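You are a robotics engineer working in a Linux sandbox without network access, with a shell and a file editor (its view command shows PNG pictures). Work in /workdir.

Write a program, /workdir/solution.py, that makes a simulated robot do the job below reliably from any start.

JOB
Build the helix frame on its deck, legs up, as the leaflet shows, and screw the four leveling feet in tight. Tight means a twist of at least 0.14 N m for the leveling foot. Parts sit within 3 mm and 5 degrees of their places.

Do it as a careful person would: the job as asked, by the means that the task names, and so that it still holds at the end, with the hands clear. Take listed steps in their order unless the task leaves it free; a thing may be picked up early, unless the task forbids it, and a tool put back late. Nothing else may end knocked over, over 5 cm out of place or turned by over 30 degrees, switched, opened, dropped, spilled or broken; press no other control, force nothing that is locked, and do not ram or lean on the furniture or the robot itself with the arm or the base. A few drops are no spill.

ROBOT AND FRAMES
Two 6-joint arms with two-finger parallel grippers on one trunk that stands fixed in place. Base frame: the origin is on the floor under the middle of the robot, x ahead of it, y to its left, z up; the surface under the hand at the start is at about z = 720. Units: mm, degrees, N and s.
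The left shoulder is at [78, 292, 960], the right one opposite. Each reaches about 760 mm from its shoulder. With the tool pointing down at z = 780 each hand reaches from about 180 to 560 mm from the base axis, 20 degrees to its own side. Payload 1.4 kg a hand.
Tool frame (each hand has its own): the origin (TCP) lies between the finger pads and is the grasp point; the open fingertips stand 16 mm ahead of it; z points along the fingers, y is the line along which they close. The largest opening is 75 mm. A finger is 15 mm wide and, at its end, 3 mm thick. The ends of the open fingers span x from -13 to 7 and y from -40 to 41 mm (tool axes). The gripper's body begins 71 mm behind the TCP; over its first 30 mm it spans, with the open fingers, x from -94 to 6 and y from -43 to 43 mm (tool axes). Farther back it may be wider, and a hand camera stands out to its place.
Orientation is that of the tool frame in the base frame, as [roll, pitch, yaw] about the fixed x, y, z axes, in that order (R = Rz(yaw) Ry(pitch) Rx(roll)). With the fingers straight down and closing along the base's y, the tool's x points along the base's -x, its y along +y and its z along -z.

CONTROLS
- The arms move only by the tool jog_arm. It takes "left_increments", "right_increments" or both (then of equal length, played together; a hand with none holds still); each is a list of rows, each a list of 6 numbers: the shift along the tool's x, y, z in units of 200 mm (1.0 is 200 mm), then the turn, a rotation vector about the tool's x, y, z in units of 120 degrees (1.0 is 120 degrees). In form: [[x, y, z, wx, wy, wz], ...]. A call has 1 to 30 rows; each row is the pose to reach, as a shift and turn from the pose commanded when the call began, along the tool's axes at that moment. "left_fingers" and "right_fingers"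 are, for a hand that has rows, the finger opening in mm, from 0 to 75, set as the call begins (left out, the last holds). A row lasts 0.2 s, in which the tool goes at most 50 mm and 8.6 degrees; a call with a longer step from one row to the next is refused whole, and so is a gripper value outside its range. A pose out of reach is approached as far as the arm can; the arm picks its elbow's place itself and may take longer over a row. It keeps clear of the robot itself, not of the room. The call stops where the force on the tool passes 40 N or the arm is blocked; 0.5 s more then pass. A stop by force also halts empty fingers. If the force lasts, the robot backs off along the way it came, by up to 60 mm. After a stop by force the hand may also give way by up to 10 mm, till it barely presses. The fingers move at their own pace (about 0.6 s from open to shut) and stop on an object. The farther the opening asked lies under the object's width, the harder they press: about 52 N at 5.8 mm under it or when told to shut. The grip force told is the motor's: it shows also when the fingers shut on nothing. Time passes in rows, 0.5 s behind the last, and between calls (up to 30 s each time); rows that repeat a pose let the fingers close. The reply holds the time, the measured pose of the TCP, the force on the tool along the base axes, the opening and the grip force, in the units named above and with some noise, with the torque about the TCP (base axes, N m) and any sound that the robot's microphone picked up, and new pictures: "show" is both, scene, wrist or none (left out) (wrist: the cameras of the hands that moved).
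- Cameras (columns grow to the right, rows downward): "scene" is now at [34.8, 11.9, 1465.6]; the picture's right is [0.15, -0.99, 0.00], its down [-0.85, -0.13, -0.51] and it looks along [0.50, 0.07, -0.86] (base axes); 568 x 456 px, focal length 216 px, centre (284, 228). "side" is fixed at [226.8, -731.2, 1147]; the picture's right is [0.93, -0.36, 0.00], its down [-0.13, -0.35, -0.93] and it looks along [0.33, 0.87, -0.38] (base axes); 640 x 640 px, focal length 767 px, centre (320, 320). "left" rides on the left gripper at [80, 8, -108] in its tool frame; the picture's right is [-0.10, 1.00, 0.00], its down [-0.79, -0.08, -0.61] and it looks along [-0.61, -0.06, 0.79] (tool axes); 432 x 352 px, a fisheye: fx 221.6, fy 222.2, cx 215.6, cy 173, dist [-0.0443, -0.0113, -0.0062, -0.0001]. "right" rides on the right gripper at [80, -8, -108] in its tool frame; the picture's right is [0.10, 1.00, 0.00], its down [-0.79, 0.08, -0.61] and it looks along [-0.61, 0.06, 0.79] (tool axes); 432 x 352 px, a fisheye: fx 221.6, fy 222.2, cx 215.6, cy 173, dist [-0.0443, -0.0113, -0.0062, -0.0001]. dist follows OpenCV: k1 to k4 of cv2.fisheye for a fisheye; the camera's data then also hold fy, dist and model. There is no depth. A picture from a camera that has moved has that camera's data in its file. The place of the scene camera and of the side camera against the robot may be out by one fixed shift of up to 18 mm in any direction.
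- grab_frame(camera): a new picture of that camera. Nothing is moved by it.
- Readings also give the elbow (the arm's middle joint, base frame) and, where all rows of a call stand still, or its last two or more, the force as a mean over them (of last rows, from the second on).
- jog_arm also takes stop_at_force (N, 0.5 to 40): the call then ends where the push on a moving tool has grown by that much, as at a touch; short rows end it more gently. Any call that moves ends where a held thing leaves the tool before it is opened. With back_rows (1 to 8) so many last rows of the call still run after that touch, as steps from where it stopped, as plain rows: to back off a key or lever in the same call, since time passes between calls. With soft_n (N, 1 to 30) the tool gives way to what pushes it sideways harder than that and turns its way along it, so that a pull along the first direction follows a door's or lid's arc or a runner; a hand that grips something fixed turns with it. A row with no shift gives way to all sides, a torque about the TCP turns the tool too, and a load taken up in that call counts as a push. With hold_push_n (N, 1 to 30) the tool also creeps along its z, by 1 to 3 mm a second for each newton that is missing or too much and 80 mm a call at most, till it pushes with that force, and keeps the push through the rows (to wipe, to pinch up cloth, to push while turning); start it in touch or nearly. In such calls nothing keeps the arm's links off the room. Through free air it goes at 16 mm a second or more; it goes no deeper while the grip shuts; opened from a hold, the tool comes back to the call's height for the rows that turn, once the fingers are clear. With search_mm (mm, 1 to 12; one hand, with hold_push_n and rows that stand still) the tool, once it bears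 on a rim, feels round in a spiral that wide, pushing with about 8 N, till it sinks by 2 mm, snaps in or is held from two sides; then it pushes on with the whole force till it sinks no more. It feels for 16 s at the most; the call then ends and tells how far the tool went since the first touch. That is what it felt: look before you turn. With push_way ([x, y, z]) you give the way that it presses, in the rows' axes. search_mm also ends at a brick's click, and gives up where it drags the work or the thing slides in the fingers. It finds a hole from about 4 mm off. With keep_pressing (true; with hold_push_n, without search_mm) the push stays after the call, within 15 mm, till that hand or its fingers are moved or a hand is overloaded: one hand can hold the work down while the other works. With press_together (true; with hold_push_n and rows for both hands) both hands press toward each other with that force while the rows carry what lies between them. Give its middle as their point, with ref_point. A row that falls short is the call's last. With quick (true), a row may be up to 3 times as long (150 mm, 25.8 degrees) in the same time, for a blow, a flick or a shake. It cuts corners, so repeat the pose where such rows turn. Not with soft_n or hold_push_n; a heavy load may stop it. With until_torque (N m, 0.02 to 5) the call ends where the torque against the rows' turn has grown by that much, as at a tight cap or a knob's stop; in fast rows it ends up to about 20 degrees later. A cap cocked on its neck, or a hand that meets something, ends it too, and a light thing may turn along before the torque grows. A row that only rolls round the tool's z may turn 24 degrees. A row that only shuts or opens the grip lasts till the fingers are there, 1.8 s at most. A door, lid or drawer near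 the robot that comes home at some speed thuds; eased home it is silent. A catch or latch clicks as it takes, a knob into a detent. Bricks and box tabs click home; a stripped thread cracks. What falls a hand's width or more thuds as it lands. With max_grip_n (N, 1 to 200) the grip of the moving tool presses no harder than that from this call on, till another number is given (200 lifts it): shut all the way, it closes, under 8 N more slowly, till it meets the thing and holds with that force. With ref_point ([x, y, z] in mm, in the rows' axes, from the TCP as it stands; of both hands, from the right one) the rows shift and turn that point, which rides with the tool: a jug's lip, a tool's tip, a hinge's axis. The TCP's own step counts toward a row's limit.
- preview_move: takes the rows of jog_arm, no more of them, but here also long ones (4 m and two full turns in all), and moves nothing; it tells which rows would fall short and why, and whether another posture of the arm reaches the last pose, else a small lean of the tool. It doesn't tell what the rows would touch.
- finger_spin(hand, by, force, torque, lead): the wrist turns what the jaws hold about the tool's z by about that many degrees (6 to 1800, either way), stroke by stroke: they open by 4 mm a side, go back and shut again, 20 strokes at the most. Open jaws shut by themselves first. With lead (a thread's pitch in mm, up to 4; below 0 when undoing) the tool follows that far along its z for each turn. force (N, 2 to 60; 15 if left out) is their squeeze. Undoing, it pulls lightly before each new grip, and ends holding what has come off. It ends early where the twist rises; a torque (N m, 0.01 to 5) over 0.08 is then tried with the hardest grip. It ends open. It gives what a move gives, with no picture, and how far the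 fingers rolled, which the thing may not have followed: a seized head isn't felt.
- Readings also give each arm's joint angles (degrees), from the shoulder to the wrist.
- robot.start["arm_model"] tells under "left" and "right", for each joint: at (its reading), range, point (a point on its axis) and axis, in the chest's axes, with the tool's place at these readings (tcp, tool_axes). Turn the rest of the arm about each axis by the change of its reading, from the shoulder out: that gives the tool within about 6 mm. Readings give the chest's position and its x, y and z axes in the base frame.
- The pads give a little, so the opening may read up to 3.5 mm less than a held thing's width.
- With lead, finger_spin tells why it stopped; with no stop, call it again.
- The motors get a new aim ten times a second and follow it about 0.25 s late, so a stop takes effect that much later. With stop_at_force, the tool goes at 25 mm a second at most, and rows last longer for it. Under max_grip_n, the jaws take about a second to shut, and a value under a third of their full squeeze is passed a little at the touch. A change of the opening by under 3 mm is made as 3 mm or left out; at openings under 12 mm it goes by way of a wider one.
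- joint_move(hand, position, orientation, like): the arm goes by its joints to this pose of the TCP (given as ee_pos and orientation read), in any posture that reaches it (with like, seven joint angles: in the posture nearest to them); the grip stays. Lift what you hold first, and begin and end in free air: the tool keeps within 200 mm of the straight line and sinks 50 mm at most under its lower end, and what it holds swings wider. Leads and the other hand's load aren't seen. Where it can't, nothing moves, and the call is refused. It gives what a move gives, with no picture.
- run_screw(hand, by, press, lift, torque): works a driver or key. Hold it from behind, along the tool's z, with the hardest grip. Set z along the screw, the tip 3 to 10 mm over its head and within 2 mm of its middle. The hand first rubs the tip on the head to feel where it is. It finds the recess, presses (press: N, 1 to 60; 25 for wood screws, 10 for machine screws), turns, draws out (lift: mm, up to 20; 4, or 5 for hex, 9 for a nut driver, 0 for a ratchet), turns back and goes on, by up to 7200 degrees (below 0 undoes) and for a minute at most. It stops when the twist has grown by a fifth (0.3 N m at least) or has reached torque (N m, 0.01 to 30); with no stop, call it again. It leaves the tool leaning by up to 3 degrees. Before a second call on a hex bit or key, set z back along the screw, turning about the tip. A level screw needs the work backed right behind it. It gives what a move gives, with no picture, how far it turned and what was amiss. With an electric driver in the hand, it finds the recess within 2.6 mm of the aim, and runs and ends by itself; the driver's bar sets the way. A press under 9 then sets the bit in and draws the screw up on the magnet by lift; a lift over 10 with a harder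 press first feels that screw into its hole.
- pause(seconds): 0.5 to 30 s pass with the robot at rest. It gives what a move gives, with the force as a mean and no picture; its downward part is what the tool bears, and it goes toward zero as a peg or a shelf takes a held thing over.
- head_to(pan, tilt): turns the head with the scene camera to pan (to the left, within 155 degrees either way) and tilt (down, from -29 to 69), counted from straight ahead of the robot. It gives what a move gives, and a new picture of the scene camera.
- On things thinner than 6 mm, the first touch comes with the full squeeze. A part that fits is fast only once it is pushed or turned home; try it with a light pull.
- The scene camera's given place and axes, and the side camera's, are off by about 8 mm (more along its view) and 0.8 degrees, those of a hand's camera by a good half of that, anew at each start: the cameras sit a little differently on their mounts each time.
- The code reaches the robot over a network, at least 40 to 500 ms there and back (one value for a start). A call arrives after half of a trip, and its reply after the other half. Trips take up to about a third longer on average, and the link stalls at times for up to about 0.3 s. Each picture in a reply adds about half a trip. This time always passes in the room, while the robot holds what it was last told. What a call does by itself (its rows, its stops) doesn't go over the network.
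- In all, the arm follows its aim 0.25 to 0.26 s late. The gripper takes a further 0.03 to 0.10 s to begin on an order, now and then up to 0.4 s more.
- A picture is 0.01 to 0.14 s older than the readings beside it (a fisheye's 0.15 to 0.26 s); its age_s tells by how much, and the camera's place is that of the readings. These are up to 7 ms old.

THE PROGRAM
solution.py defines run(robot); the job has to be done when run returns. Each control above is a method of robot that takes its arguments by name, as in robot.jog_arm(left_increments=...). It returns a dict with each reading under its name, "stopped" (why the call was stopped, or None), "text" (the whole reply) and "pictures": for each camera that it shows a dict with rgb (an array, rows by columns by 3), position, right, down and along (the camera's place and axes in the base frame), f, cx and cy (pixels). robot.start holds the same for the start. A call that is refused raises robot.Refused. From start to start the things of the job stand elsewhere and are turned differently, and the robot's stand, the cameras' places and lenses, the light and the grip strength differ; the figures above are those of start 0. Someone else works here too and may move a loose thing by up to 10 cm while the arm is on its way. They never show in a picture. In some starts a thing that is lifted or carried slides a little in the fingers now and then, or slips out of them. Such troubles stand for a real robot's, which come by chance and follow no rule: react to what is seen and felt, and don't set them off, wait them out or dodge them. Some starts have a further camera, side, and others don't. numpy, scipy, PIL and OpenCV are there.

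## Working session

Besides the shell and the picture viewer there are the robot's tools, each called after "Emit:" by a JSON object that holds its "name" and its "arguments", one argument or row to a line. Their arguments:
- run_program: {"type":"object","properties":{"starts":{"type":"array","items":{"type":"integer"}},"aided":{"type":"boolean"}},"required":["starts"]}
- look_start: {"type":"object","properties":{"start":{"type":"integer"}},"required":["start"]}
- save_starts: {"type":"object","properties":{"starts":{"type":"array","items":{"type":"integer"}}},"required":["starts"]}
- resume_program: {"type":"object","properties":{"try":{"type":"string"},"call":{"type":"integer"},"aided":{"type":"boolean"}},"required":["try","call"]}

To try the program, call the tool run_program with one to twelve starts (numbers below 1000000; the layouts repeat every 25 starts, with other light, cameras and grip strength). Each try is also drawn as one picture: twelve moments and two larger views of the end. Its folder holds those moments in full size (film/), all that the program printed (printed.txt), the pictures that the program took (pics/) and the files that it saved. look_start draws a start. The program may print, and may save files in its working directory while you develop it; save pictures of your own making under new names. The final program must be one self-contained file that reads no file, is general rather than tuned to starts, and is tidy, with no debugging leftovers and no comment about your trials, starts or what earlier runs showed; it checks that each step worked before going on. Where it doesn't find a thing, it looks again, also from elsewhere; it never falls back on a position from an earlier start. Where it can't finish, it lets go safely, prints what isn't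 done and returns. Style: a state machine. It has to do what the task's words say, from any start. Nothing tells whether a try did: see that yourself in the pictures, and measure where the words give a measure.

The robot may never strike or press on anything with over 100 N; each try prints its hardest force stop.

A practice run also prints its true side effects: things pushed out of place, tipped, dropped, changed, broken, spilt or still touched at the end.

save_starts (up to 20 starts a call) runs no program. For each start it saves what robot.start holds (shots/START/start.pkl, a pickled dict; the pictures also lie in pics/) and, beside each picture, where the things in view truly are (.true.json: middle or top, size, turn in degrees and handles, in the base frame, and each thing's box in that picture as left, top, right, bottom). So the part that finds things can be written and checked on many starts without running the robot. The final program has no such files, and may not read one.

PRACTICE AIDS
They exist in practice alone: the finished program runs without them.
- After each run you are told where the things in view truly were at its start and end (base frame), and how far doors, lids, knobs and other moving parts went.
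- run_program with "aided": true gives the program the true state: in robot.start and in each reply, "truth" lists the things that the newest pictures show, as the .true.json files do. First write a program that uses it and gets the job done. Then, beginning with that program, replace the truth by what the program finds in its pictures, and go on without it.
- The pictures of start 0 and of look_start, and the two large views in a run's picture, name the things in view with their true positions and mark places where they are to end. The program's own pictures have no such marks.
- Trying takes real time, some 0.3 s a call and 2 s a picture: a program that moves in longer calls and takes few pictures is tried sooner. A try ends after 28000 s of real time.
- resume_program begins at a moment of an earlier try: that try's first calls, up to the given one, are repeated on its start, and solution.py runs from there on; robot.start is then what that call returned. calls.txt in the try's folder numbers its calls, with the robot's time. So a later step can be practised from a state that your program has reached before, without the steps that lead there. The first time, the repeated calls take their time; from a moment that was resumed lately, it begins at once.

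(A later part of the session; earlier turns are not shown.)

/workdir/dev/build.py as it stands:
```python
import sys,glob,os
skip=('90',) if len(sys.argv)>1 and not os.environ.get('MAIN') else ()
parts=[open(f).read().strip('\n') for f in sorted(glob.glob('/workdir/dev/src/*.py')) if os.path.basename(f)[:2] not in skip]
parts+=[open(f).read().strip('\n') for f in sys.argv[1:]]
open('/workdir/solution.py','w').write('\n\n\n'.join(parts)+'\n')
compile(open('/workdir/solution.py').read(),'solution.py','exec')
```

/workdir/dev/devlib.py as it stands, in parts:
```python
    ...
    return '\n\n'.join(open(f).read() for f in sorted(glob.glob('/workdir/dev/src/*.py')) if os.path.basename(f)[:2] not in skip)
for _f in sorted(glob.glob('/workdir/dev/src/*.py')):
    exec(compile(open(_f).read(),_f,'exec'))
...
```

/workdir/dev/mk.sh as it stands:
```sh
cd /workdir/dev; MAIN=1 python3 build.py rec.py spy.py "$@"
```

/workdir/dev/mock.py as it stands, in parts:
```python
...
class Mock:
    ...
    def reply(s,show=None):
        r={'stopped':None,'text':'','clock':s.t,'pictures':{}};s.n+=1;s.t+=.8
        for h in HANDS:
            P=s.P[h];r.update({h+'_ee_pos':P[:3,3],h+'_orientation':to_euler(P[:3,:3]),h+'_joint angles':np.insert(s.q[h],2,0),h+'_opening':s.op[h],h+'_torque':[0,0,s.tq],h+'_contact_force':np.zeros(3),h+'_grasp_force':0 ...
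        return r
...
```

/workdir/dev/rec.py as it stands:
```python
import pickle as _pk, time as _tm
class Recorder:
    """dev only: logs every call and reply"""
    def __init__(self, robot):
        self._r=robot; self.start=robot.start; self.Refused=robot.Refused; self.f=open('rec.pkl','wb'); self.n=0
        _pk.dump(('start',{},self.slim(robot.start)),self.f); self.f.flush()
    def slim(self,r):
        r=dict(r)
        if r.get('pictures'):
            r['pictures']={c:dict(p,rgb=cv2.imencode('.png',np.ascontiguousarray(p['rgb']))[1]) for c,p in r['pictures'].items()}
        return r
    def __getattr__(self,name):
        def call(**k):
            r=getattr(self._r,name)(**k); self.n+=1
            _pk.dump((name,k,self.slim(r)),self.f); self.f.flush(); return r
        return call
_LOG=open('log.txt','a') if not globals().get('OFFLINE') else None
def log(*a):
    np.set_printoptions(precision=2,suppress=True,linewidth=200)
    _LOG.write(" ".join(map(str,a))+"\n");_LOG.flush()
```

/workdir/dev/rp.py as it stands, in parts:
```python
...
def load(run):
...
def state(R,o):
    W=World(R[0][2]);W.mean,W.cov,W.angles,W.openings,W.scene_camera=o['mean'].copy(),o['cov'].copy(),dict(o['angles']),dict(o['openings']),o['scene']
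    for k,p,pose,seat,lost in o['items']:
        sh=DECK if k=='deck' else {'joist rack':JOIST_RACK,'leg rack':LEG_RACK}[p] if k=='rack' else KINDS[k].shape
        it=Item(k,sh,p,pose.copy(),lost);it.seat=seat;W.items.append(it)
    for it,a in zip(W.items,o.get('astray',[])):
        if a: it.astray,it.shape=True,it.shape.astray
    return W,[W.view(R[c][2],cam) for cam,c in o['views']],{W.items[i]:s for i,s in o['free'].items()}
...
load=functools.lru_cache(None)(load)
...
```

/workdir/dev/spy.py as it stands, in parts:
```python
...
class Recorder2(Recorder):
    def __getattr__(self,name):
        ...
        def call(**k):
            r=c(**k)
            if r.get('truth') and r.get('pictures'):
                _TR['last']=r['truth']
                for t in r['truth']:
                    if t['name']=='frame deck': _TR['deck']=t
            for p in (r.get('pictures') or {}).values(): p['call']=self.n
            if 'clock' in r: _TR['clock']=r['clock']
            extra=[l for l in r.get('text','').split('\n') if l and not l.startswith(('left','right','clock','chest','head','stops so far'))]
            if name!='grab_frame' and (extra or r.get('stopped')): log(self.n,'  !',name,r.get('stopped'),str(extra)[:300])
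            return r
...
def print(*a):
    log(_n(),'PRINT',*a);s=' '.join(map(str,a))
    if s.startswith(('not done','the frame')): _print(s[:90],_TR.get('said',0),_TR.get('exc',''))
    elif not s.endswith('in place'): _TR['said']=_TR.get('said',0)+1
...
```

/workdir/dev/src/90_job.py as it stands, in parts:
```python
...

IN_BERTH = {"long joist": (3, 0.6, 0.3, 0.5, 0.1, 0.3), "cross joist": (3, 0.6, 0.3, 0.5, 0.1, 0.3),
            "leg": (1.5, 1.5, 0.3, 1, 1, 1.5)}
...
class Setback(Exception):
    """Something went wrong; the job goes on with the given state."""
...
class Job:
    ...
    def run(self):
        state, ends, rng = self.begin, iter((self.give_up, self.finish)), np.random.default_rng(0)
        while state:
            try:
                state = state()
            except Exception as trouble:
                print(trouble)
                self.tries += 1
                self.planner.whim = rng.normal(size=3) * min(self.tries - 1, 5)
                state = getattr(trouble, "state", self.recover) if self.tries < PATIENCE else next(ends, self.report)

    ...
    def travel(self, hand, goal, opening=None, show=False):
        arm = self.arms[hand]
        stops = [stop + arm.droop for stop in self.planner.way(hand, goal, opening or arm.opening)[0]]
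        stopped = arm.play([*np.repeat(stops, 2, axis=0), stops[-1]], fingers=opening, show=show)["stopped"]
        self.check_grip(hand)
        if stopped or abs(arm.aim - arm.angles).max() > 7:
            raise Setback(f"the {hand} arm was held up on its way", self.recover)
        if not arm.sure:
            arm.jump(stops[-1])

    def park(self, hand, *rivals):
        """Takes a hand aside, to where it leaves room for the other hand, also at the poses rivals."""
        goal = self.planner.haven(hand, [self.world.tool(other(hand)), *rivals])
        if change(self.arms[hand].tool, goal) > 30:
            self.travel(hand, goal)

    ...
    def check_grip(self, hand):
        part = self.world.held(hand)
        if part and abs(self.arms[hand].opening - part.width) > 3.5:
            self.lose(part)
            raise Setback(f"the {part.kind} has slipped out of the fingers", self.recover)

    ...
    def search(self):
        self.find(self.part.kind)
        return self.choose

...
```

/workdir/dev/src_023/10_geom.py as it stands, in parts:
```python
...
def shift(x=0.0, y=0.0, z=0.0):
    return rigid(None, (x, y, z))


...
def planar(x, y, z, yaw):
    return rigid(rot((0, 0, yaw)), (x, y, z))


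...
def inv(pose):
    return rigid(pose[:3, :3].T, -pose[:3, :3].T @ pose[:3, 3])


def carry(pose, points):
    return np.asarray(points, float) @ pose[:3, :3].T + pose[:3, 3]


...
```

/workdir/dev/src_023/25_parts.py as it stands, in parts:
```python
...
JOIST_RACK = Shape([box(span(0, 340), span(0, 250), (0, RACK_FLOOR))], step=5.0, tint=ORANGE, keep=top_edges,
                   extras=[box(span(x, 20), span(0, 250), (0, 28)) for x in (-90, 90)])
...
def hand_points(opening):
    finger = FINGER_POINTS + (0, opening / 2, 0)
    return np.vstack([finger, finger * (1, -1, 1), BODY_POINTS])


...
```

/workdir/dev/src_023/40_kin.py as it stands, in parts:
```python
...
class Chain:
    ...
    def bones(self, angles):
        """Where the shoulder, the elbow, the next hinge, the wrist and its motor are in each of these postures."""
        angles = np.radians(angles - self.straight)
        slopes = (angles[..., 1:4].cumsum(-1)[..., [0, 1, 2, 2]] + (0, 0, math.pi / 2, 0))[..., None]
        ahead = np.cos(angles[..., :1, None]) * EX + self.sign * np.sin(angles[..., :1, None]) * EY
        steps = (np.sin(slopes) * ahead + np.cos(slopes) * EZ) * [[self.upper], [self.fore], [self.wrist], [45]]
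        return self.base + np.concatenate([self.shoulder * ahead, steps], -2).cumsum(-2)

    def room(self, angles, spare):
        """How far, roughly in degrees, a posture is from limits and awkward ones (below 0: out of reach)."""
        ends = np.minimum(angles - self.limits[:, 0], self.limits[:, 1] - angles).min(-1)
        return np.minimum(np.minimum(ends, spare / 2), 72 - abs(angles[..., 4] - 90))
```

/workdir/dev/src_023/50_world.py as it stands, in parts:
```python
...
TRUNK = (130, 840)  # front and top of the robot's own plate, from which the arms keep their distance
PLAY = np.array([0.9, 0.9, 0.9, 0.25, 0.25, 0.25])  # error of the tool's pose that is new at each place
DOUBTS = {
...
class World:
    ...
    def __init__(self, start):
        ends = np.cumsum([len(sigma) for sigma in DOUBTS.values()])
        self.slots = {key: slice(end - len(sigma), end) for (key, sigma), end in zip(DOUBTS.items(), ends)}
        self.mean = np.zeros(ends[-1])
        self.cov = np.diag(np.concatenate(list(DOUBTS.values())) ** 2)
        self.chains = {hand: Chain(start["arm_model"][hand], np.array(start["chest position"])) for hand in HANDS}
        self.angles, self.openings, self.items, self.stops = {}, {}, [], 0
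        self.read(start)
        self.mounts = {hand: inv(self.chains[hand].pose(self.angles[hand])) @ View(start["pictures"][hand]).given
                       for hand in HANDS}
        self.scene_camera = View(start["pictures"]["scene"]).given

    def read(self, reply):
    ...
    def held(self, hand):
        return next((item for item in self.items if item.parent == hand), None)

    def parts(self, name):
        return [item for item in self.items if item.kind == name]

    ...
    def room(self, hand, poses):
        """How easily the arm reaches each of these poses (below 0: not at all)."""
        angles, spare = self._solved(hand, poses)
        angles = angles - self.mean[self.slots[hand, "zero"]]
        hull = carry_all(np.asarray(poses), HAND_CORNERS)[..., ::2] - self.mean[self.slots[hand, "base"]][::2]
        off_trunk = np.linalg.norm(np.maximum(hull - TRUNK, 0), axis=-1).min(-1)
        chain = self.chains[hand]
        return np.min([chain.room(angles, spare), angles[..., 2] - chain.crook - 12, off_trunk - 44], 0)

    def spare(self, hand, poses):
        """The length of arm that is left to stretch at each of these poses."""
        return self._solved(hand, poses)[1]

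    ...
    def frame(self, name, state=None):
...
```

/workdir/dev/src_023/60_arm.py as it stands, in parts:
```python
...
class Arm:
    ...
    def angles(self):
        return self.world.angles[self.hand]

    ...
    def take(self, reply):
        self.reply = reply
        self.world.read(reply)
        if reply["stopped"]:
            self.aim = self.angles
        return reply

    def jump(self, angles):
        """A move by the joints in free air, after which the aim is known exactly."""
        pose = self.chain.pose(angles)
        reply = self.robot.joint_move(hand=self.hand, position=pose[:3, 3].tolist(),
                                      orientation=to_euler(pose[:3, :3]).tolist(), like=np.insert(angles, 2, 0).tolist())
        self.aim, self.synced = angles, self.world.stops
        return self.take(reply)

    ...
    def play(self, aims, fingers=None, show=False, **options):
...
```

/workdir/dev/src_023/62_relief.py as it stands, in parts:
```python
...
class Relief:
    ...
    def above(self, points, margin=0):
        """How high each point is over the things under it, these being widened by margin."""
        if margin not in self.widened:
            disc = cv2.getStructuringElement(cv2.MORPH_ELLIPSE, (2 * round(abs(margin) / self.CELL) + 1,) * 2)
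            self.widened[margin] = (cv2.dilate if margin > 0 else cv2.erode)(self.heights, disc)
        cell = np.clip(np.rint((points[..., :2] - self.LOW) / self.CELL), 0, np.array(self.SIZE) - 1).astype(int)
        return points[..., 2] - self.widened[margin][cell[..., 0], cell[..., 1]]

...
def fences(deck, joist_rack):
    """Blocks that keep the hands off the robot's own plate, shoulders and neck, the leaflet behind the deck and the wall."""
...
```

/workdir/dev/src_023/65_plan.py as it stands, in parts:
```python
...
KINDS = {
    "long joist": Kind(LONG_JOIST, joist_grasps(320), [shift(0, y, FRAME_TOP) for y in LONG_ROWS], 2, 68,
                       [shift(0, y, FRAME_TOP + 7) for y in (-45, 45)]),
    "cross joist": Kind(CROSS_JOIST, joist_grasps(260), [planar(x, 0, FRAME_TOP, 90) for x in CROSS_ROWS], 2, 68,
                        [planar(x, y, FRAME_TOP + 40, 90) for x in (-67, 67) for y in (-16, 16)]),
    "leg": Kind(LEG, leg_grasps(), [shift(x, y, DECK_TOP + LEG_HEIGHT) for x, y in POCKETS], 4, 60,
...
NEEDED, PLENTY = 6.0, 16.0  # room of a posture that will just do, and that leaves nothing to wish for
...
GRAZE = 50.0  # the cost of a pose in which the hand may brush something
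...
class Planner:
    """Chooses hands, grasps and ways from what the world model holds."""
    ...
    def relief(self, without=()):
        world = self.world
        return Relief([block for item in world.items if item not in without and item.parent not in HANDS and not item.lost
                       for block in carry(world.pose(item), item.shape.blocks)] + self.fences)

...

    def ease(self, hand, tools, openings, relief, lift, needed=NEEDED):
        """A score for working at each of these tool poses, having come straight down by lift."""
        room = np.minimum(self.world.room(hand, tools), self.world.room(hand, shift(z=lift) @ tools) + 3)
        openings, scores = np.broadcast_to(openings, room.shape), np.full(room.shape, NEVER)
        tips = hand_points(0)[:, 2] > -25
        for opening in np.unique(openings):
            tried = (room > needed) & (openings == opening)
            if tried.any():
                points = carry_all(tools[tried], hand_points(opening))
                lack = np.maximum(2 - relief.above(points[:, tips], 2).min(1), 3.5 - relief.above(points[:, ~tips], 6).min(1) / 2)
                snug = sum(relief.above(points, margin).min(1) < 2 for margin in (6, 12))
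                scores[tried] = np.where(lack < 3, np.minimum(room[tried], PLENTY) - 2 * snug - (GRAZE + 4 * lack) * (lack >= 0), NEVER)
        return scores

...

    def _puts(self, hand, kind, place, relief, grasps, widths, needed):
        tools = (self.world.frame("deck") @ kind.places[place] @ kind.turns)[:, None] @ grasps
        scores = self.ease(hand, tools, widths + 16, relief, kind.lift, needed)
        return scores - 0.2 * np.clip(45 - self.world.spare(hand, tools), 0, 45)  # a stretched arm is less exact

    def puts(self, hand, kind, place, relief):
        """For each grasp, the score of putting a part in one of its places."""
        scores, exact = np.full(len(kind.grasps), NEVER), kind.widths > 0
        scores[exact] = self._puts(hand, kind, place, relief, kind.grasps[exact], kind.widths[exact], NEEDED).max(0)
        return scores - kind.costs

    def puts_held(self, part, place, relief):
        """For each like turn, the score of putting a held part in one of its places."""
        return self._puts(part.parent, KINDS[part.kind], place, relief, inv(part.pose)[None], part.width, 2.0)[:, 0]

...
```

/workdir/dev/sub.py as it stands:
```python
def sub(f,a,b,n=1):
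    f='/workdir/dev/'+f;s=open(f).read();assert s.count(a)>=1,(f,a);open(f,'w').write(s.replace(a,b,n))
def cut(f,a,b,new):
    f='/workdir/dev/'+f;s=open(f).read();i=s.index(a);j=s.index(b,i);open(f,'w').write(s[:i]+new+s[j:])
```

```bash
cd /workdir/dev; cat > t1.py <<'E'
from rp import *
R,O=load('023_start170')
o=next(o for o in O if o['n']==43);W,V,F=state(R,o)
P=Planner(W);P.edge=o['edge'];P.fences=fences(planar(574.5,-96.6,720,-89),W.frame('joist rack'))
part=W.held('right');part.width=8.5;kind=KINDS['long joist']
print(inv(part.pose),kind.grasps[160])
rel=P.relief(W.parts('long joist'))
print('held',P.puts_held(part,2,rel),P.puts_held(part,3,rel))
pt=P.puts('right',kind,2,rel);print([(int(i),round(pt[i],1),kind.grasps[i][:3,3],kind.grasps[i][:3,2]) for i in np.argsort(-pt)[:8]],pt[160])
for G in (kind.grasps[160],inv(part.pose)):
  for T in W.frame('deck')@kind.places[2]@kind.turns@G:
    print(T[:3,3],W.room('right',T),W.room('right',shift(z=68)@T),W.spare('right',T))
    pts=carry(T,hand_points(25));tips=hand_points(0)[:,2]>-25
    print('   ',rel.above(pts[tips],2).min(),rel.above(pts[~tips],6).min(),pts[~tips][rel.above(pts[~tips],6).argmin()])
E
python3 t1.py
```

```text
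[[ -0.94   0.    -0.34  30.14]
 [  0.     1.     0.     0.  ]
 [  0.34   0.    -0.94 -12.33]
 [  0.     0.     0.     1.  ]] [[ -0.94   0.    -0.34  30.  ]
 [  0.     1.     0.     0.  ]
 [  0.34   0.    -0.94 -10.  ]
 [  0.     0.     0.     1.  ]]
held [  -48.96 -1009.  ] [16.    4.47]
[(130, np.float64(2.4), array([-30.,   0., -10.]), array([ 0.34, -0.  , -0.94])), (160, np.float64(2.4), array([ 30.,   0., -10.]), array([-0.34,  0.  , -0.94])), (118, np.float64(2.3), array([-40.,   0., -10.]), array([ 0.34, -0.  , -0.94])), (172, np.float64(2.3), array([ 40.,   0., -10.]), array([-0.34,  0.  , -0.94])), (105, np.float64(2.2), array([-50.,   0., -10.]), array([ 0.34, -0.  , -0.94])), (185, np.float64(2.2), array([ 50.,   0., -10.]), array([-0.34,  0.  , -0.94])), (142, np.float64(2.0), array([-20.,   0., -10.]), array([ 0.34, -0.  , -0.94])), (148, np.float64(2.0), array([ 20.,   0., -10.]), array([-0.34,  0.  , -0.94]))] 2.384904977214051
[ 572.55 -131.18  759.  ] 9.602179957953524 6.394032994032642 19.204359915907048
    12.22875692082016 7.606821396189616 [ 560.13 -195.43  768.61]
[572.48 -71.18 759.  ] -43.207808988110116 -45.78543270520487 -86.41561797622023
    12.22875692082016 7.606821396189616 [559.9   -6.95 768.61]
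[ 572.55 -131.32  756.67] 9.630616663269365 6.5765610217231085 19.26123332653873
    9.89996814769927 5.305505153715785 [ 560.13 -195.57  766.31]
[572.48 -71.03 756.67] -43.20046614633577 -45.65039709293512 -86.40093229267154
    9.89996814769927 5.305505153715785 [559.9   -6.81 766.31]
```

```bash
cd /workdir/dev; cat > t4.py <<'E'
import glob,re,sys,os
for f in sorted(glob.glob('/workdir/runs/02[23]_*/log.txt')):
    L=open(f).read().split('\n')
    for i,l in enumerate(L):
        if 'fit_known' in l and '(4.0, 30.0' in l:
            sc=lambda l:float(re.search(r'\)\) (-?[\d.]+)',l)[1])
            s=[sc(x) for x in L[i-2:i+1]]
            if s[2]>max(s[0],s[1])+0.05 and s[2]>.5: print(f.split('/')[3],l.split()[1],s,'%.2f'%(s[2]-max(s[:2])),L[i+1][:110])
E
python3 t4.py
```

```text
022_start152 2 [1.23, 1.27, 1.33] 0.06 415   moved foot [-0.5 0.1 -1.0 -0.3 -0.1 -0.0] T est-true [-0.2 -0.4 -1.6] z882 tilt 3/1
022_start155 2 [0.76, 0.79, 0.88] 0.09 360   moved foot [1.4 -2.3 0.1 -6.7 -10.4 -0.0] T est-true [3.2 -2.5 0.6] z880 tilt 3/14
022_start155 2 [0.98, 0.98, 1.07] 0.09 395   moved foot [0.8 0.3 0.5 0.3 -0.7 0.0] T est-true [1.0 -3.1 -0.2] z869 tilt 14/1
022_start155 2 [0.87, 0.9, 1.04] 0.14 427   moved foot [-0.8 3.0 0.8 15.2 7.7 0.2] T est-true [-1.2 0.7 -0.2] z887 tilt 16/18
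023_start163 2 [1.0, 1.02, 1.08] 0.06 269   moved foot [0.6 0.2 -0.4 2.2 -2.6 -0.1] T est-true [-1.4 0.8 -2.4] z871 tilt 9/3
023_start166 2 [1.32, 1.38, 1.46] 0.08 496   moved foot [0.2 0.0 0.3 0.0 -0.3 0.0] T est-true [-1.0 0.7 -1.6] z875 tilt 8/1
023_start169 2 [0.83, 1.03, 1.12] 0.09 264   moved foot [0.4 2.8 2.2 6.1 2.8 -0.2] T est-true [1.8 -0.4 -2.6] z869 tilt 13/6
023_start169 2 [1.08, 1.1, 1.16] 0.06 268   moved foot [0.4 0.3 0.4 1.3 -1.3 0.1] T est-true [2.2 -1.2 -0.5] z869 tilt 7/3
023_start171 2 [1.29, 1.27, 1.35] 0.06 445   moved foot [-0.2 0.2 -0.8 -1.0 3.2 0.0] T est-true [-0.2 -0.2 -0.4] z877 tilt 1/2
023_start174 2 [1.12, 1.1, 1.26] 0.14 356   moved foot [-0.3 -4.2 -7.3 -9.1 33.2 -0.7] T est-true [-5.0 -6.3 -7.1] z875 tilt 6/35
```

```bash
cd /workdir/dev; cat sub.py; sed -n 1,40p src/62_relief.py; grep -n "LIMB_RADIUS\|fences" src/*.py *.py | grep -v "^t[0-9]"
```

```text
def sub(f,a,b,n=1):
    f='/workdir/dev/'+f;s=open(f).read();assert s.count(a)>=1,(f,a);open(f,'w').write(s.replace(a,b,n))
def cut(f,a,b,new):
    f='/workdir/dev/'+f;s=open(f).read();i=s.index(a);j=s.index(b,i);open(f,'w').write(s[:i]+new+s[j:])
# ---------------------------------------------------------------- obstacles

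class Relief:
    """The height of whatever stands on each spot of the table."""

    LOW, CELL, SIZE = np.array([-100.0, -850.0]), 2.0, (550, 850)

    def __init__(self, blocks):
        self.heights = np.full(self.SIZE, TABLE, np.float32)
        self.widened = {0: self.heights}
        for block in sorted(blocks, key=lambda block: block[:, 2].max()):
            outline = np.rint((block[:, 1::-1] - self.LOW[::-1]) * 16 / self.CELL).astype(np.int32)
            cv2.fillConvexPoly(self.heights, cv2.convexHull(outline), float(block[:, 2].max()), shift=4)

    def above(self, points, margin=0):
        """How high each point is over the things under it, these being widened by margin."""
        if margin not in self.widened:
            disc = cv2.getStructuringElement(cv2.MORPH_ELLIPSE, (2 * round(abs(margin) / self.CELL) + 1,) * 2)
            self.widened[margin] = (cv2.dilate if margin > 0 else cv2.erode)(self.heights, disc)
        cell = np.clip(np.rint((points[..., :2] - self.LOW) / self.CELL), 0, np.array(self.SIZE) - 1).astype(int)
        return points[..., 2] - self.widened[margin][cell[..., 0], cell[..., 1]]

    def shows(self, eyes, points):
        """Whether nothing stands between eyes and what lies just over these points."""
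        rays = eyes - points
        shares = np.geomspace(0.05, 0.7, 24).reshape(-1, *[1] * rays.ndim)
        return self.above(points + 12 * EZ + shares * rays).min(0) > 0


def fences(deck, joist_rack):
    """Blocks that keep the hands off the robot's own plate, shoulders and neck, the leaflet behind the deck and the wall."""
    back = carry(deck, DECK.blocks[0])[:, 0].max() + 28
    left = carry(joist_rack, JOIST_RACK.blocks[0])[:, 1].max() + 90
    boxes = [box((-100, 145), span(0, 820), (TABLE, 865)), box((-100, 1000), (max(left, 440), 850), (TABLE, 1500))]
    boxes += [box((-100, 120), span(y, 120), (TABLE, 1050)) for y in (-300, 300)] + [box((-100, 100), span(0, 240), (TABLE, 1500))]
    boxes += [box((back + 0.4 * h, 1000), span(deck[1, 3] - 30, 520), (TABLE, TABLE + h + 20)) for h in range(0, 280, 20)]
    return [corners(block) for block in boxes]
src/25_parts.py:114:LIMB_RADIUS = 45.0
src/50_world.py:136:        return middles, np.r_[[LIMB_RADIUS] * len(LIMB_BALLS), balls[:, 3]]
src/62_relief.py:30:def fences(deck, joist_rack):
src/65_plan.py:114:        self.world, self.fences, self.edge = world, [], None
src/65_plan.py:120:                       for block in carry(world.pose(item), item.shape.blocks)] + self.fences)
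src/90_job.py:356:        planner.fences = fences(world.frame("deck"), world.frame("joist rack")) if not self.pulls else planner.fences
exp20.py:3:    J.planner.fences=[corners(box((-100,145),span(0,820),(TABLE,865))),corners(box((100,900),span(0,1200),(TABLE,840)))];W.items=[]
mock.py:19:        if not s.job.planner.fences: return
```

```bash
cd /workdir/dev; python3 - <<'E'
from sub import *
sub('src/62_relief.py','def fences(deck, joist_rack):','def fences(deck, wall):')
sub('src/62_relief.py','    left = carry(joist_rack, JOIST_RACK.blocks[0])[:, 1].max() + 90\n','')
sub('src/62_relief.py','(max(left, 440), 850)','(wall, 850)')
sub('src/90_job.py','''        planner.fences = fences(world.frame("deck"), world.frame("joist rack")) if not self.pulls else planner.fences
''','''        if not self.pulls:
            world.wall = max(carry(world.frame("joist rack"), JOIST_RACK.blocks[0])[:, 1].max() + 90, WALL)
            planner.fences = fences(world.frame("deck"), world.wall)
''')
sub('src/50_world.py','PLAY = np.array','WALL = 440.0  # the nearest that the wall on the left, beyond the joist rack, can be\nPLAY = np.array')
sub('src/50_world.py','self.angles, self.openings, self.items, self.stops = {}, {}, [], 0','self.angles, self.openings, self.items, self.stops, self.wall = {}, {}, [], 0, WALL')
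sub('src/50_world.py','''        return np.min([chain.room(angles, spare), angles[..., 2] - chain.crook - 12, off_trunk - 44], 0)''',
'''        off_wall = self.wall - chain.bones(angles)[..., 1].max(-1)
        return np.min([chain.room(angles, spare), angles[..., 2] - chain.crook - 12, off_trunk - 44, off_wall / 2 - 36], 0)''')
sub('src/25_parts.py','LIMB_RADIUS = 45.0','LIMB_RADIUS = 51.0')
sub('src/60_arm.py','''        self.reply = reply
        self.world.read(reply)
''','''        self.reply = reply
        reply["stopped"] = reply["stopped"] or any("out of reach" in name for name in reply)
        self.world.read(reply)
''')
cut('src/90_job.py','        stopped = arm.play([*np.repeat','    def park(','''        stopped = arm.play([*np.repeat(stops, 2, axis=0), stops[-1]], fingers=opening, show=show)["stopped"]
        self.check_grip(hand)
        if stopped or abs(arm.aim - arm.angles).max() > 7:
            arm.jump(arm.angles)
            raise Setback(f"the {hand} arm was held up on its way", self.recover)
        if not arm.sure:
            arm.jump(stops[-1])

''')
sub('src/90_job.py','iter((self.give_up, self.finish))','iter((self.give_up, self.give_up, self.finish))')
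sub('src/65_plan.py','''    def ease(self, hand, tools, openings, relief, lift, needed=NEEDED):
        """A score for working at each of these tool poses, having come straight down by lift."""
''','''    def ease(self, hand, tools, openings, relief, lift, measured=False):
        """A score for working at each of these tool poses, having come straight down by lift. A measured grasp needs less margin."""
        needed, graze = (2.0, 2.0) if measured else (NEEDED, GRAZE)
''')
sub('src/65_plan.py','(GRAZE + 4 * lack)','(graze + 4 * lack)')
sub('src/65_plan.py','grasps, widths, needed):','grasps, widths, measured):')
sub('src/65_plan.py','kind.lift, needed)','kind.lift, measured)')
sub('src/65_plan.py','kind.widths[exact], NEEDED)','kind.widths[exact], False)')
sub('src/65_plan.py','part.width, 2.0)[:, 0]','part.width, True)[:, 0]')
sub('spy.py',"""not l.startswith(('left','right','clock','chest','head','stops so far'))]""","""('out of reach' in l or not l.startswith(('left','right','clock','chest','head','stops so far')))]""")
E
(python3 mock.py 0 2 4 6 8 10 12 14 16 18 20 22 24 > /tmp/m1.txt &  python3 mock.py 1 3 5 7 9 11 13 15 17 19 21 23 > /tmp/m2.txt; wait); sort -n /tmp/m1.txt /tmp/m2.txt | cut -c1-330
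```

```text
0 t=1423 calls=663 pics=371 cpu=23 lL16 lL16 lL16 cL14 cL14 cL15 gL7 gR13 gR15 gR16 fL12 fR14 fR16 fR16 {} [('choose', 7), ('bring', 6), ('take', 2)] []
1 t=1623 calls=754 pics=417 cpu=27 lLr5 lR16 lL14 lL16 cLr1 cR11 cL14 cL14 gR13 gR15 gR10 gR16 fRp-0H fRp4H fR13 fR15 {} [('choose', 9), ('bring', 6), ('hand_over', 3)] []
2 t=1397 calls=658 pics=367 cpu=22 lR14 lL16 lL16 cL5 cL15 cL16! gR13 gR16 gR16 gR16 fR6 fR14 fR16 fR16 {} [('choose', 6), ('bring', 6), ('spin', 2)] []
3 t=1473 calls=693 pics=388 cpu=22 lR10 lL14 lL15 cLr6 cR15 cL13 cL15 gR8 gR13 gR16 gR16 fR10 fR10 fR16 fR16 {} [('bring', 6), ('choose', 5), ('take', 2)] []
4 t=1522 calls=696 pics=388 cpu=28 lL13 lL14 lL16 cLr6 cR16 cL15 cL16 gR13 gR16 gR16 gR16 fRp4H fRp4H fR7 fR16 {} [('choose', 9), ('bring', 5), ('hand_over', 3)] []
5 t=1504 calls=690 pics=386 cpu=27 lL16 lL16 lL16 cL11 cL15 cL15 gRr7 gL16 gR13 gR15 gR16 fRp4H fR10 fR15 fR16 {} [('choose', 8), ('bring', 7), ('take', 2)] []
6 t=1378 calls=639 pics=353 cpu=24 lL16 lL16 lL16! cL12 cL16 cL16 gR10 gR16 gR16 gR16! fR14 fR16 fR16 fR16! {} [('choose', 7), ('bring', 6), ('spin', 2)] []
7 t=1471 calls=681 pics=386 cpu=28 lL15 lL16! lL16 cLr6 cR16 cL15 cL15 gR13 gR16 gR16 gR16 fR14 fR14 fR14 fRd-19L fR14 {} [('choose', 10), ('bring', 7), ('study', 2)] []
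8 t=1507 calls=688 pics=382 cpu=29 lL14! lR15 lL16 cLr6 cR16 cL14 cL16 gR15 gR16 gR16 gR16 fRp4H fRp4H fR13 fR16 {} [('choose', 10), ('bring', 6), ('hand_over', 3)] []
9 t=1483 calls=688 pics=379 cpu=25 lR14 lL15 lL16 cL12 cL14 cL15! gR13 gR16 gR16 gR16 fRp2H fR15 fR16 fR16 {} [('choose', 7), ('bring', 6), ('spin', 2)] []
10 t=1495 calls=694 pics=387 cpu=27 lR14 lL14 lL16 cL12 cL14 cL14! gR13 gR16 gR16 gR16 fRp4H fR14 fR14 fRd-19L fR14 {} [('choose', 9), ('bring', 6), ('study', 2)] []
11 t=1429 calls=666 pics=374 cpu=22 lL14 lL14! lL16 cLr6 cR16 cL14 cL16 gR15 gR16 gR16 gR16 fR13 fR14 fR15 fR16 {} [('bring', 6), ('choose', 5), ('take', 2)] []
12 t=1413 calls=658 pics=371 cpu=20 lL16 lL16 lL16 cL10 cL15 cL15 gR10 gR13 gR16 gR16 fR14 fR14 fR14 fR16 {} [('bring', 6), ('choose', 5), ('spin', 2)] []
13 t=1475 calls=690 pics=383 cpu=22 lL12 lL16 lL16 cL10 cL13 cL15 gR10 gR16 gR16 gR16 fRp4H fR12 fR14 fR15 {} [('choose', 6), ('bring', 5), ('spin', 2)] []
14 t=1404 calls=651 pics=365 cpu=23 lL15 lL16 lL16 cL11 cL16 cL16 gR10 gR15! gR16 gR16 fR2 fR15 fR16 fR16 {} [('choose', 8), ('bring', 6), ('spin', 2)] []
15 t=1512 calls=715 pics=400 cpu=23 lL14 lL16 lL16 cLr3 cR12 cL14 cL15 gR8 gR13 gR16 gR16 fR14 fR16 fR16 fR-50 {} [('choose', 8), ('bring', 5), ('spin', 2)] []
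16 t=1408 calls=649 pics=357 cpu=23 lL16 lL16 lL16! cL12 cL16 cL16 gR10 gR15! gR16 gR16 fRp3H fR12 fR13 fR16! {} [('choose', 7), ('bring', 5), ('spin', 2)] []
17 t=1537 calls=695 pics=388 cpu=28 lL15 lL16 lL16 cLr6 cR16 cL15 cL15 gR10 gR13 gR16 gR16 fRp4H fRp4H fR14 fR14 {} [('choose', 9), ('bring', 6), ('hand_over', 3)] []
18 t=1401 calls=647 pics=359 cpu=22 lL16! lL16 lL16 cL14 cL16 cL16 gR10 gR15! gR16 gR16 fR12 fL12 fR14 fR14 {} [('choose', 7), ('bring', 5), ('spin', 2)] []
19 t=1493 calls=689 pics=392 cpu=27 lL14 lL15 lL16 cLr6 cR16 cL15 cL16 gR13 gR15 gR16 gR16 fR14 fR15 fR16 fRd-19L fR14 {} [('choose', 10), ('bring', 7), ('take', 2)] []
20 t=1534 calls=722 pics=405 cpu=22 lLr-4 lR6 lL14 lL16 cLr6 cR15 cL13 cL14 gR13 gR15 gR10 gR16 fR10 fR13 fR15 fR16 {} [('bring', 6), ('choose', 6), ('take', 2)] []
21 t=1475 calls=695 pics=388 cpu=23 lR15 lL15 lL16 cLr4 cR14 cL14 cL14 gR13 gR16 gR16 gR16 fRp2H fR16 fR16 fR16 {} [('choose', 7), ('bring', 6), ('take', 2)] []
22 t=1555 calls=703 pics=391 cpu=27 lR14 lL15 lL16! cLr6 cR16 cLr6 cR16 cL15 gR13 gR15 gR16 gR16 fRp2H fRp4H fR12 fR16 {} [('choose', 9), ('bring', 6), ('hand_over', 3)] []
23 t=1449 calls=664 pics=369 cpu=24 lL12 lL16 lL16 cL15 cL16 cL16 gR9 gR13! gR16 gR16 fRp4H fR12 fR14 fR14 {} [('choose', 8), ('bring', 5), ('spin', 2)] []
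24 t=1470 calls=679 pics=383 cpu=21 lL12 lL14 lL16! cLr6 cR16 cLr6 cR16 cL16 gR13 gR15 gR16 gR16 fR14 fR14 fR15 fR16 {} [('bring', 6), ('choose', 5), ('take', 2)] []
```

```bash
cd /workdir/dev; sed -i "s#^for _f in sorted(glob.glob('/workdir/dev/src/\*.py')):#for _f in sorted(glob.glob('/workdir/dev/'+os.environ.get('SRC','src')+'/*.py')):#" devlib.py; grep -n "for _f" devlib.py; rm -rf src_t; cp -r src src_t; sed -i 's/LIMB_RADIUS = 51.0/LIMB_RADIUS = 45.0/' src_t/25_parts.py; (SRC=src_023 python3 mock.py 2 6 7 8 9 10 11 14 16 18 22 23 24 > /tmp/m1.txt &  SRC=src_t python3 mock.py 2 6 7 8 9 10 11 14 16 18 22 23 24 > /tmp/m2.txt; wait); cut -c1-150 /tmp/m1.txt /tmp/m2.txt
```

```text
4:for _f in sorted(glob.glob('/workdir/dev/'+os.environ.get('SRC','src')+'/*.py')):
2 t=1399 calls=658 pics=367 cpu=20 lR14 lL16 lL16 cL5 cL15 cL16! gR13 gR16 gR16 gR16 fR6 fR14 fR16 fR16 {} [('choose', 6), ('bring', 5), ('spin', 2)] 
6 t=1388 calls=646 pics=359 cpu=21 lL16 lL16 lL16! cL12 cL16 cL16 gR10 gR16 gR16 gR16 fR14 fR16 fR16 fR16! {} [('choose', 7), ('bring', 5), ('spin', 2
7 t=1482 calls=688 pics=392 cpu=26 lL15 lL16 lL16 cLr6 cR16 cL15 cL15 gR13 gR16 gR16 gR16 fR14 fR14 fR14 fRd-19L fR14 {} [('choose', 9), ('bring', 7),
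8 t=1508 calls=689 pics=382 cpu=26 lL14! lR15 lL16 cLr6 cR16 cL14 cL16 gR15 gR16 gR16 gR16 fRp4H fRp4H fR13 fR16 {} [('choose', 8), ('bring', 5), ('ha
9 t=1488 calls=690 pics=379 cpu=23 lR14 lL15 lL16 cL12 cL14 cL15! gR13 gR16 gR16 gR16 fRp2H fR15 fR16 fR16 {} [('choose', 6), ('bring', 6), ('spin', 2
10 t=1495 calls=694 pics=387 cpu=25 lR14 lL14 lL16 cL12 cL14 cL14! gR13 gR16 gR16 gR16 fRp4H fR14 fR14 fRd-19L fR14 {} [('choose', 9), ('bring', 5), (
11 t=1431 calls=667 pics=374 cpu=20 lL14 lL14! lL16 cLr6 cR16 cL14 cL16 gR15 gR16 gR16 gR16 fR13 fR14 fR15 fR16 {} [('bring', 6), ('choose', 5), ('spi
14 t=1404 calls=651 pics=365 cpu=22 lL15 lL16 lL16 cL11 cL16 cL16 gR10 gR15! gR16 gR16 fR2 fR15 fR16 fR16 {} [('choose', 7), ('bring', 5), ('spin', 2)
16 t=1408 calls=649 pics=357 cpu=22 lL16 lL16 lL16! cL12 cL16 cL16 gR10 gR15! gR16 gR16 fRp3H fR12 fR13 fR16! {} [('choose', 6), ('bring', 5), ('spin'
18 t=1414 calls=654 pics=365 cpu=21 lL16 lL16 lL16 cL14 cL16 cL16 gR10 gR15! gR16 gR16 fR12 fL12 fR14 fR14 {} [('choose', 7), ('bring', 5), ('spin', 2
22 t=1552 calls=703 pics=391 cpu=26 lR14 lL15 lL16! cLr6 cR16 cLr6 cR16 cL15 gR13 gR15 gR16 gR16 fRp2H fRp4H fR12 fR16 {} [('choose', 8), ('bring', 5)
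23 t=1449 calls=664 pics=369 cpu=24 lL12 lL16 lL16 cL15 cL16 cL16 gR9 gR13! gR16 gR16 fRp4H fR12 fR14 fR14 {} [('choose', 8), ('bring', 5), ('spin', 2
24 t=1472 calls=680 pics=383 cpu=21 lL12 lL14 lL16! cLr6 cR16 cLr6 cR16 cL16 gR13 gR15 gR16 gR16 fR14 fR14 fR15 fR16 {} [('bring', 6), ('choose', 5), 
2 t=1399 calls=658 pics=367 cpu=21 lR14 lL16 lL16 cL5 cL15 cL16! gR13 gR16 gR16 gR16 fR6 fR14 fR16 fR16 {} [('choose', 6), ('bring', 6), ('spin', 2)] 
6 t=1388 calls=646 pics=359 cpu=21 lL16 lL16 lL16! cL12 cL16 cL16 gR10 gR16 gR16 gR16 fR14 fR16 fR16 fR16! {} [('choose', 7), ('bring', 5), ('spin', 2
7 t=1482 calls=688 pics=392 cpu=26 lL15 lL16 lL16 cLr6 cR16 cL15 cL15 gR13 gR16 gR16 gR16 fR14 fR14 fR14 fRd-19L fR14 {} [('choose', 9), ('bring', 7),
8 t=1506 calls=688 pics=382 cpu=27 lL14! lR15 lL16 cLr6 cR16 cL14 cL16 gR15 gR16 gR16 gR16 fRp4H fRp4H fR13 fR16 {} [('choose', 9), ('bring', 6), ('ha
9 t=1484 calls=688 pics=379 cpu=23 lR14 lL15 lL16 cL12 cL14 cL15! gR13 gR16 gR16 gR16 fRp2H fR15 fR16 fR16 {} [('choose', 6), ('bring', 6), ('spin', 2
10 t=1495 calls=694 pics=387 cpu=25 lR14 lL14 lL16 cL12 cL14 cL14! gR13 gR16 gR16 gR16 fRp4H fR14 fR14 fRd-19L fR14 {} [('choose', 9), ('bring', 5), (
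11 t=1428 calls=666 pics=374 cpu=20 lL14 lL14! lL16 cLr6 cR16 cL14 cL16 gR15 gR16 gR16 gR16 fR13 fR14 fR15 fR16 {} [('bring', 6), ('choose', 5), ('tak
14 t=1404 calls=651 pics=365 cpu=22 lL15 lL16 lL16 cL11 cL16 cL16 gR10 gR15! gR16 gR16 fR2 fR15 fR16 fR16 {} [('choose', 8), ('bring', 5), ('spin', 2)
16 t=1408 calls=649 pics=357 cpu=22 lL16 lL16 lL16! cL12 cL16 cL16 gR10 gR15! gR16 gR16 fRp3H fR12 fR13 fR16! {} [('choose', 6), ('bring', 5), ('spin'
18 t=1414 calls=654 pics=365 cpu=22 lL16 lL16 lL16 cL14 cL16 cL16 gR10 gR15! gR16 gR16 fR12 fL12 fR14 fR14 {} [('choose', 7), ('bring', 5), ('spin', 2
22 t=1557 calls=703 pics=391 cpu=27 lR14 lL15 lL16! cLr6 cR16 cLr6 cR16 cL15 gR13 gR15 gR16 gR16 fRp2H fRp4H fR12 fR16 {} [('choose', 8), ('bring', 6)
23 t=1449 calls=664 pics=369 cpu=24 lL12 lL16 lL16 cL15 cL16 cL16 gR9 gR13! gR16 gR16 fRp4H fR12 fR14 fR14 {} [('choose', 8), ('bring', 5), ('spin', 2
24 t=1470 calls=679 pics=383 cpu=21 lL12 lL14 lL16! cLr6 cR16 cLr6 cR16 cL16 gR13 gR15 gR16 gR16 fR14 fR14 fR15 fR16 {} [('bring', 6), ('choose', 5), 
```

```bash
cd /workdir/dev; rm -rf src_t; cp -r src src_024; sh mk.sh; python3 -c "import ast;ast.parse(open('/workdir/solution.py').read())"; wc /workdir/solution.py
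```

```text
  2858  17792 149976 /workdir/solution.py
```

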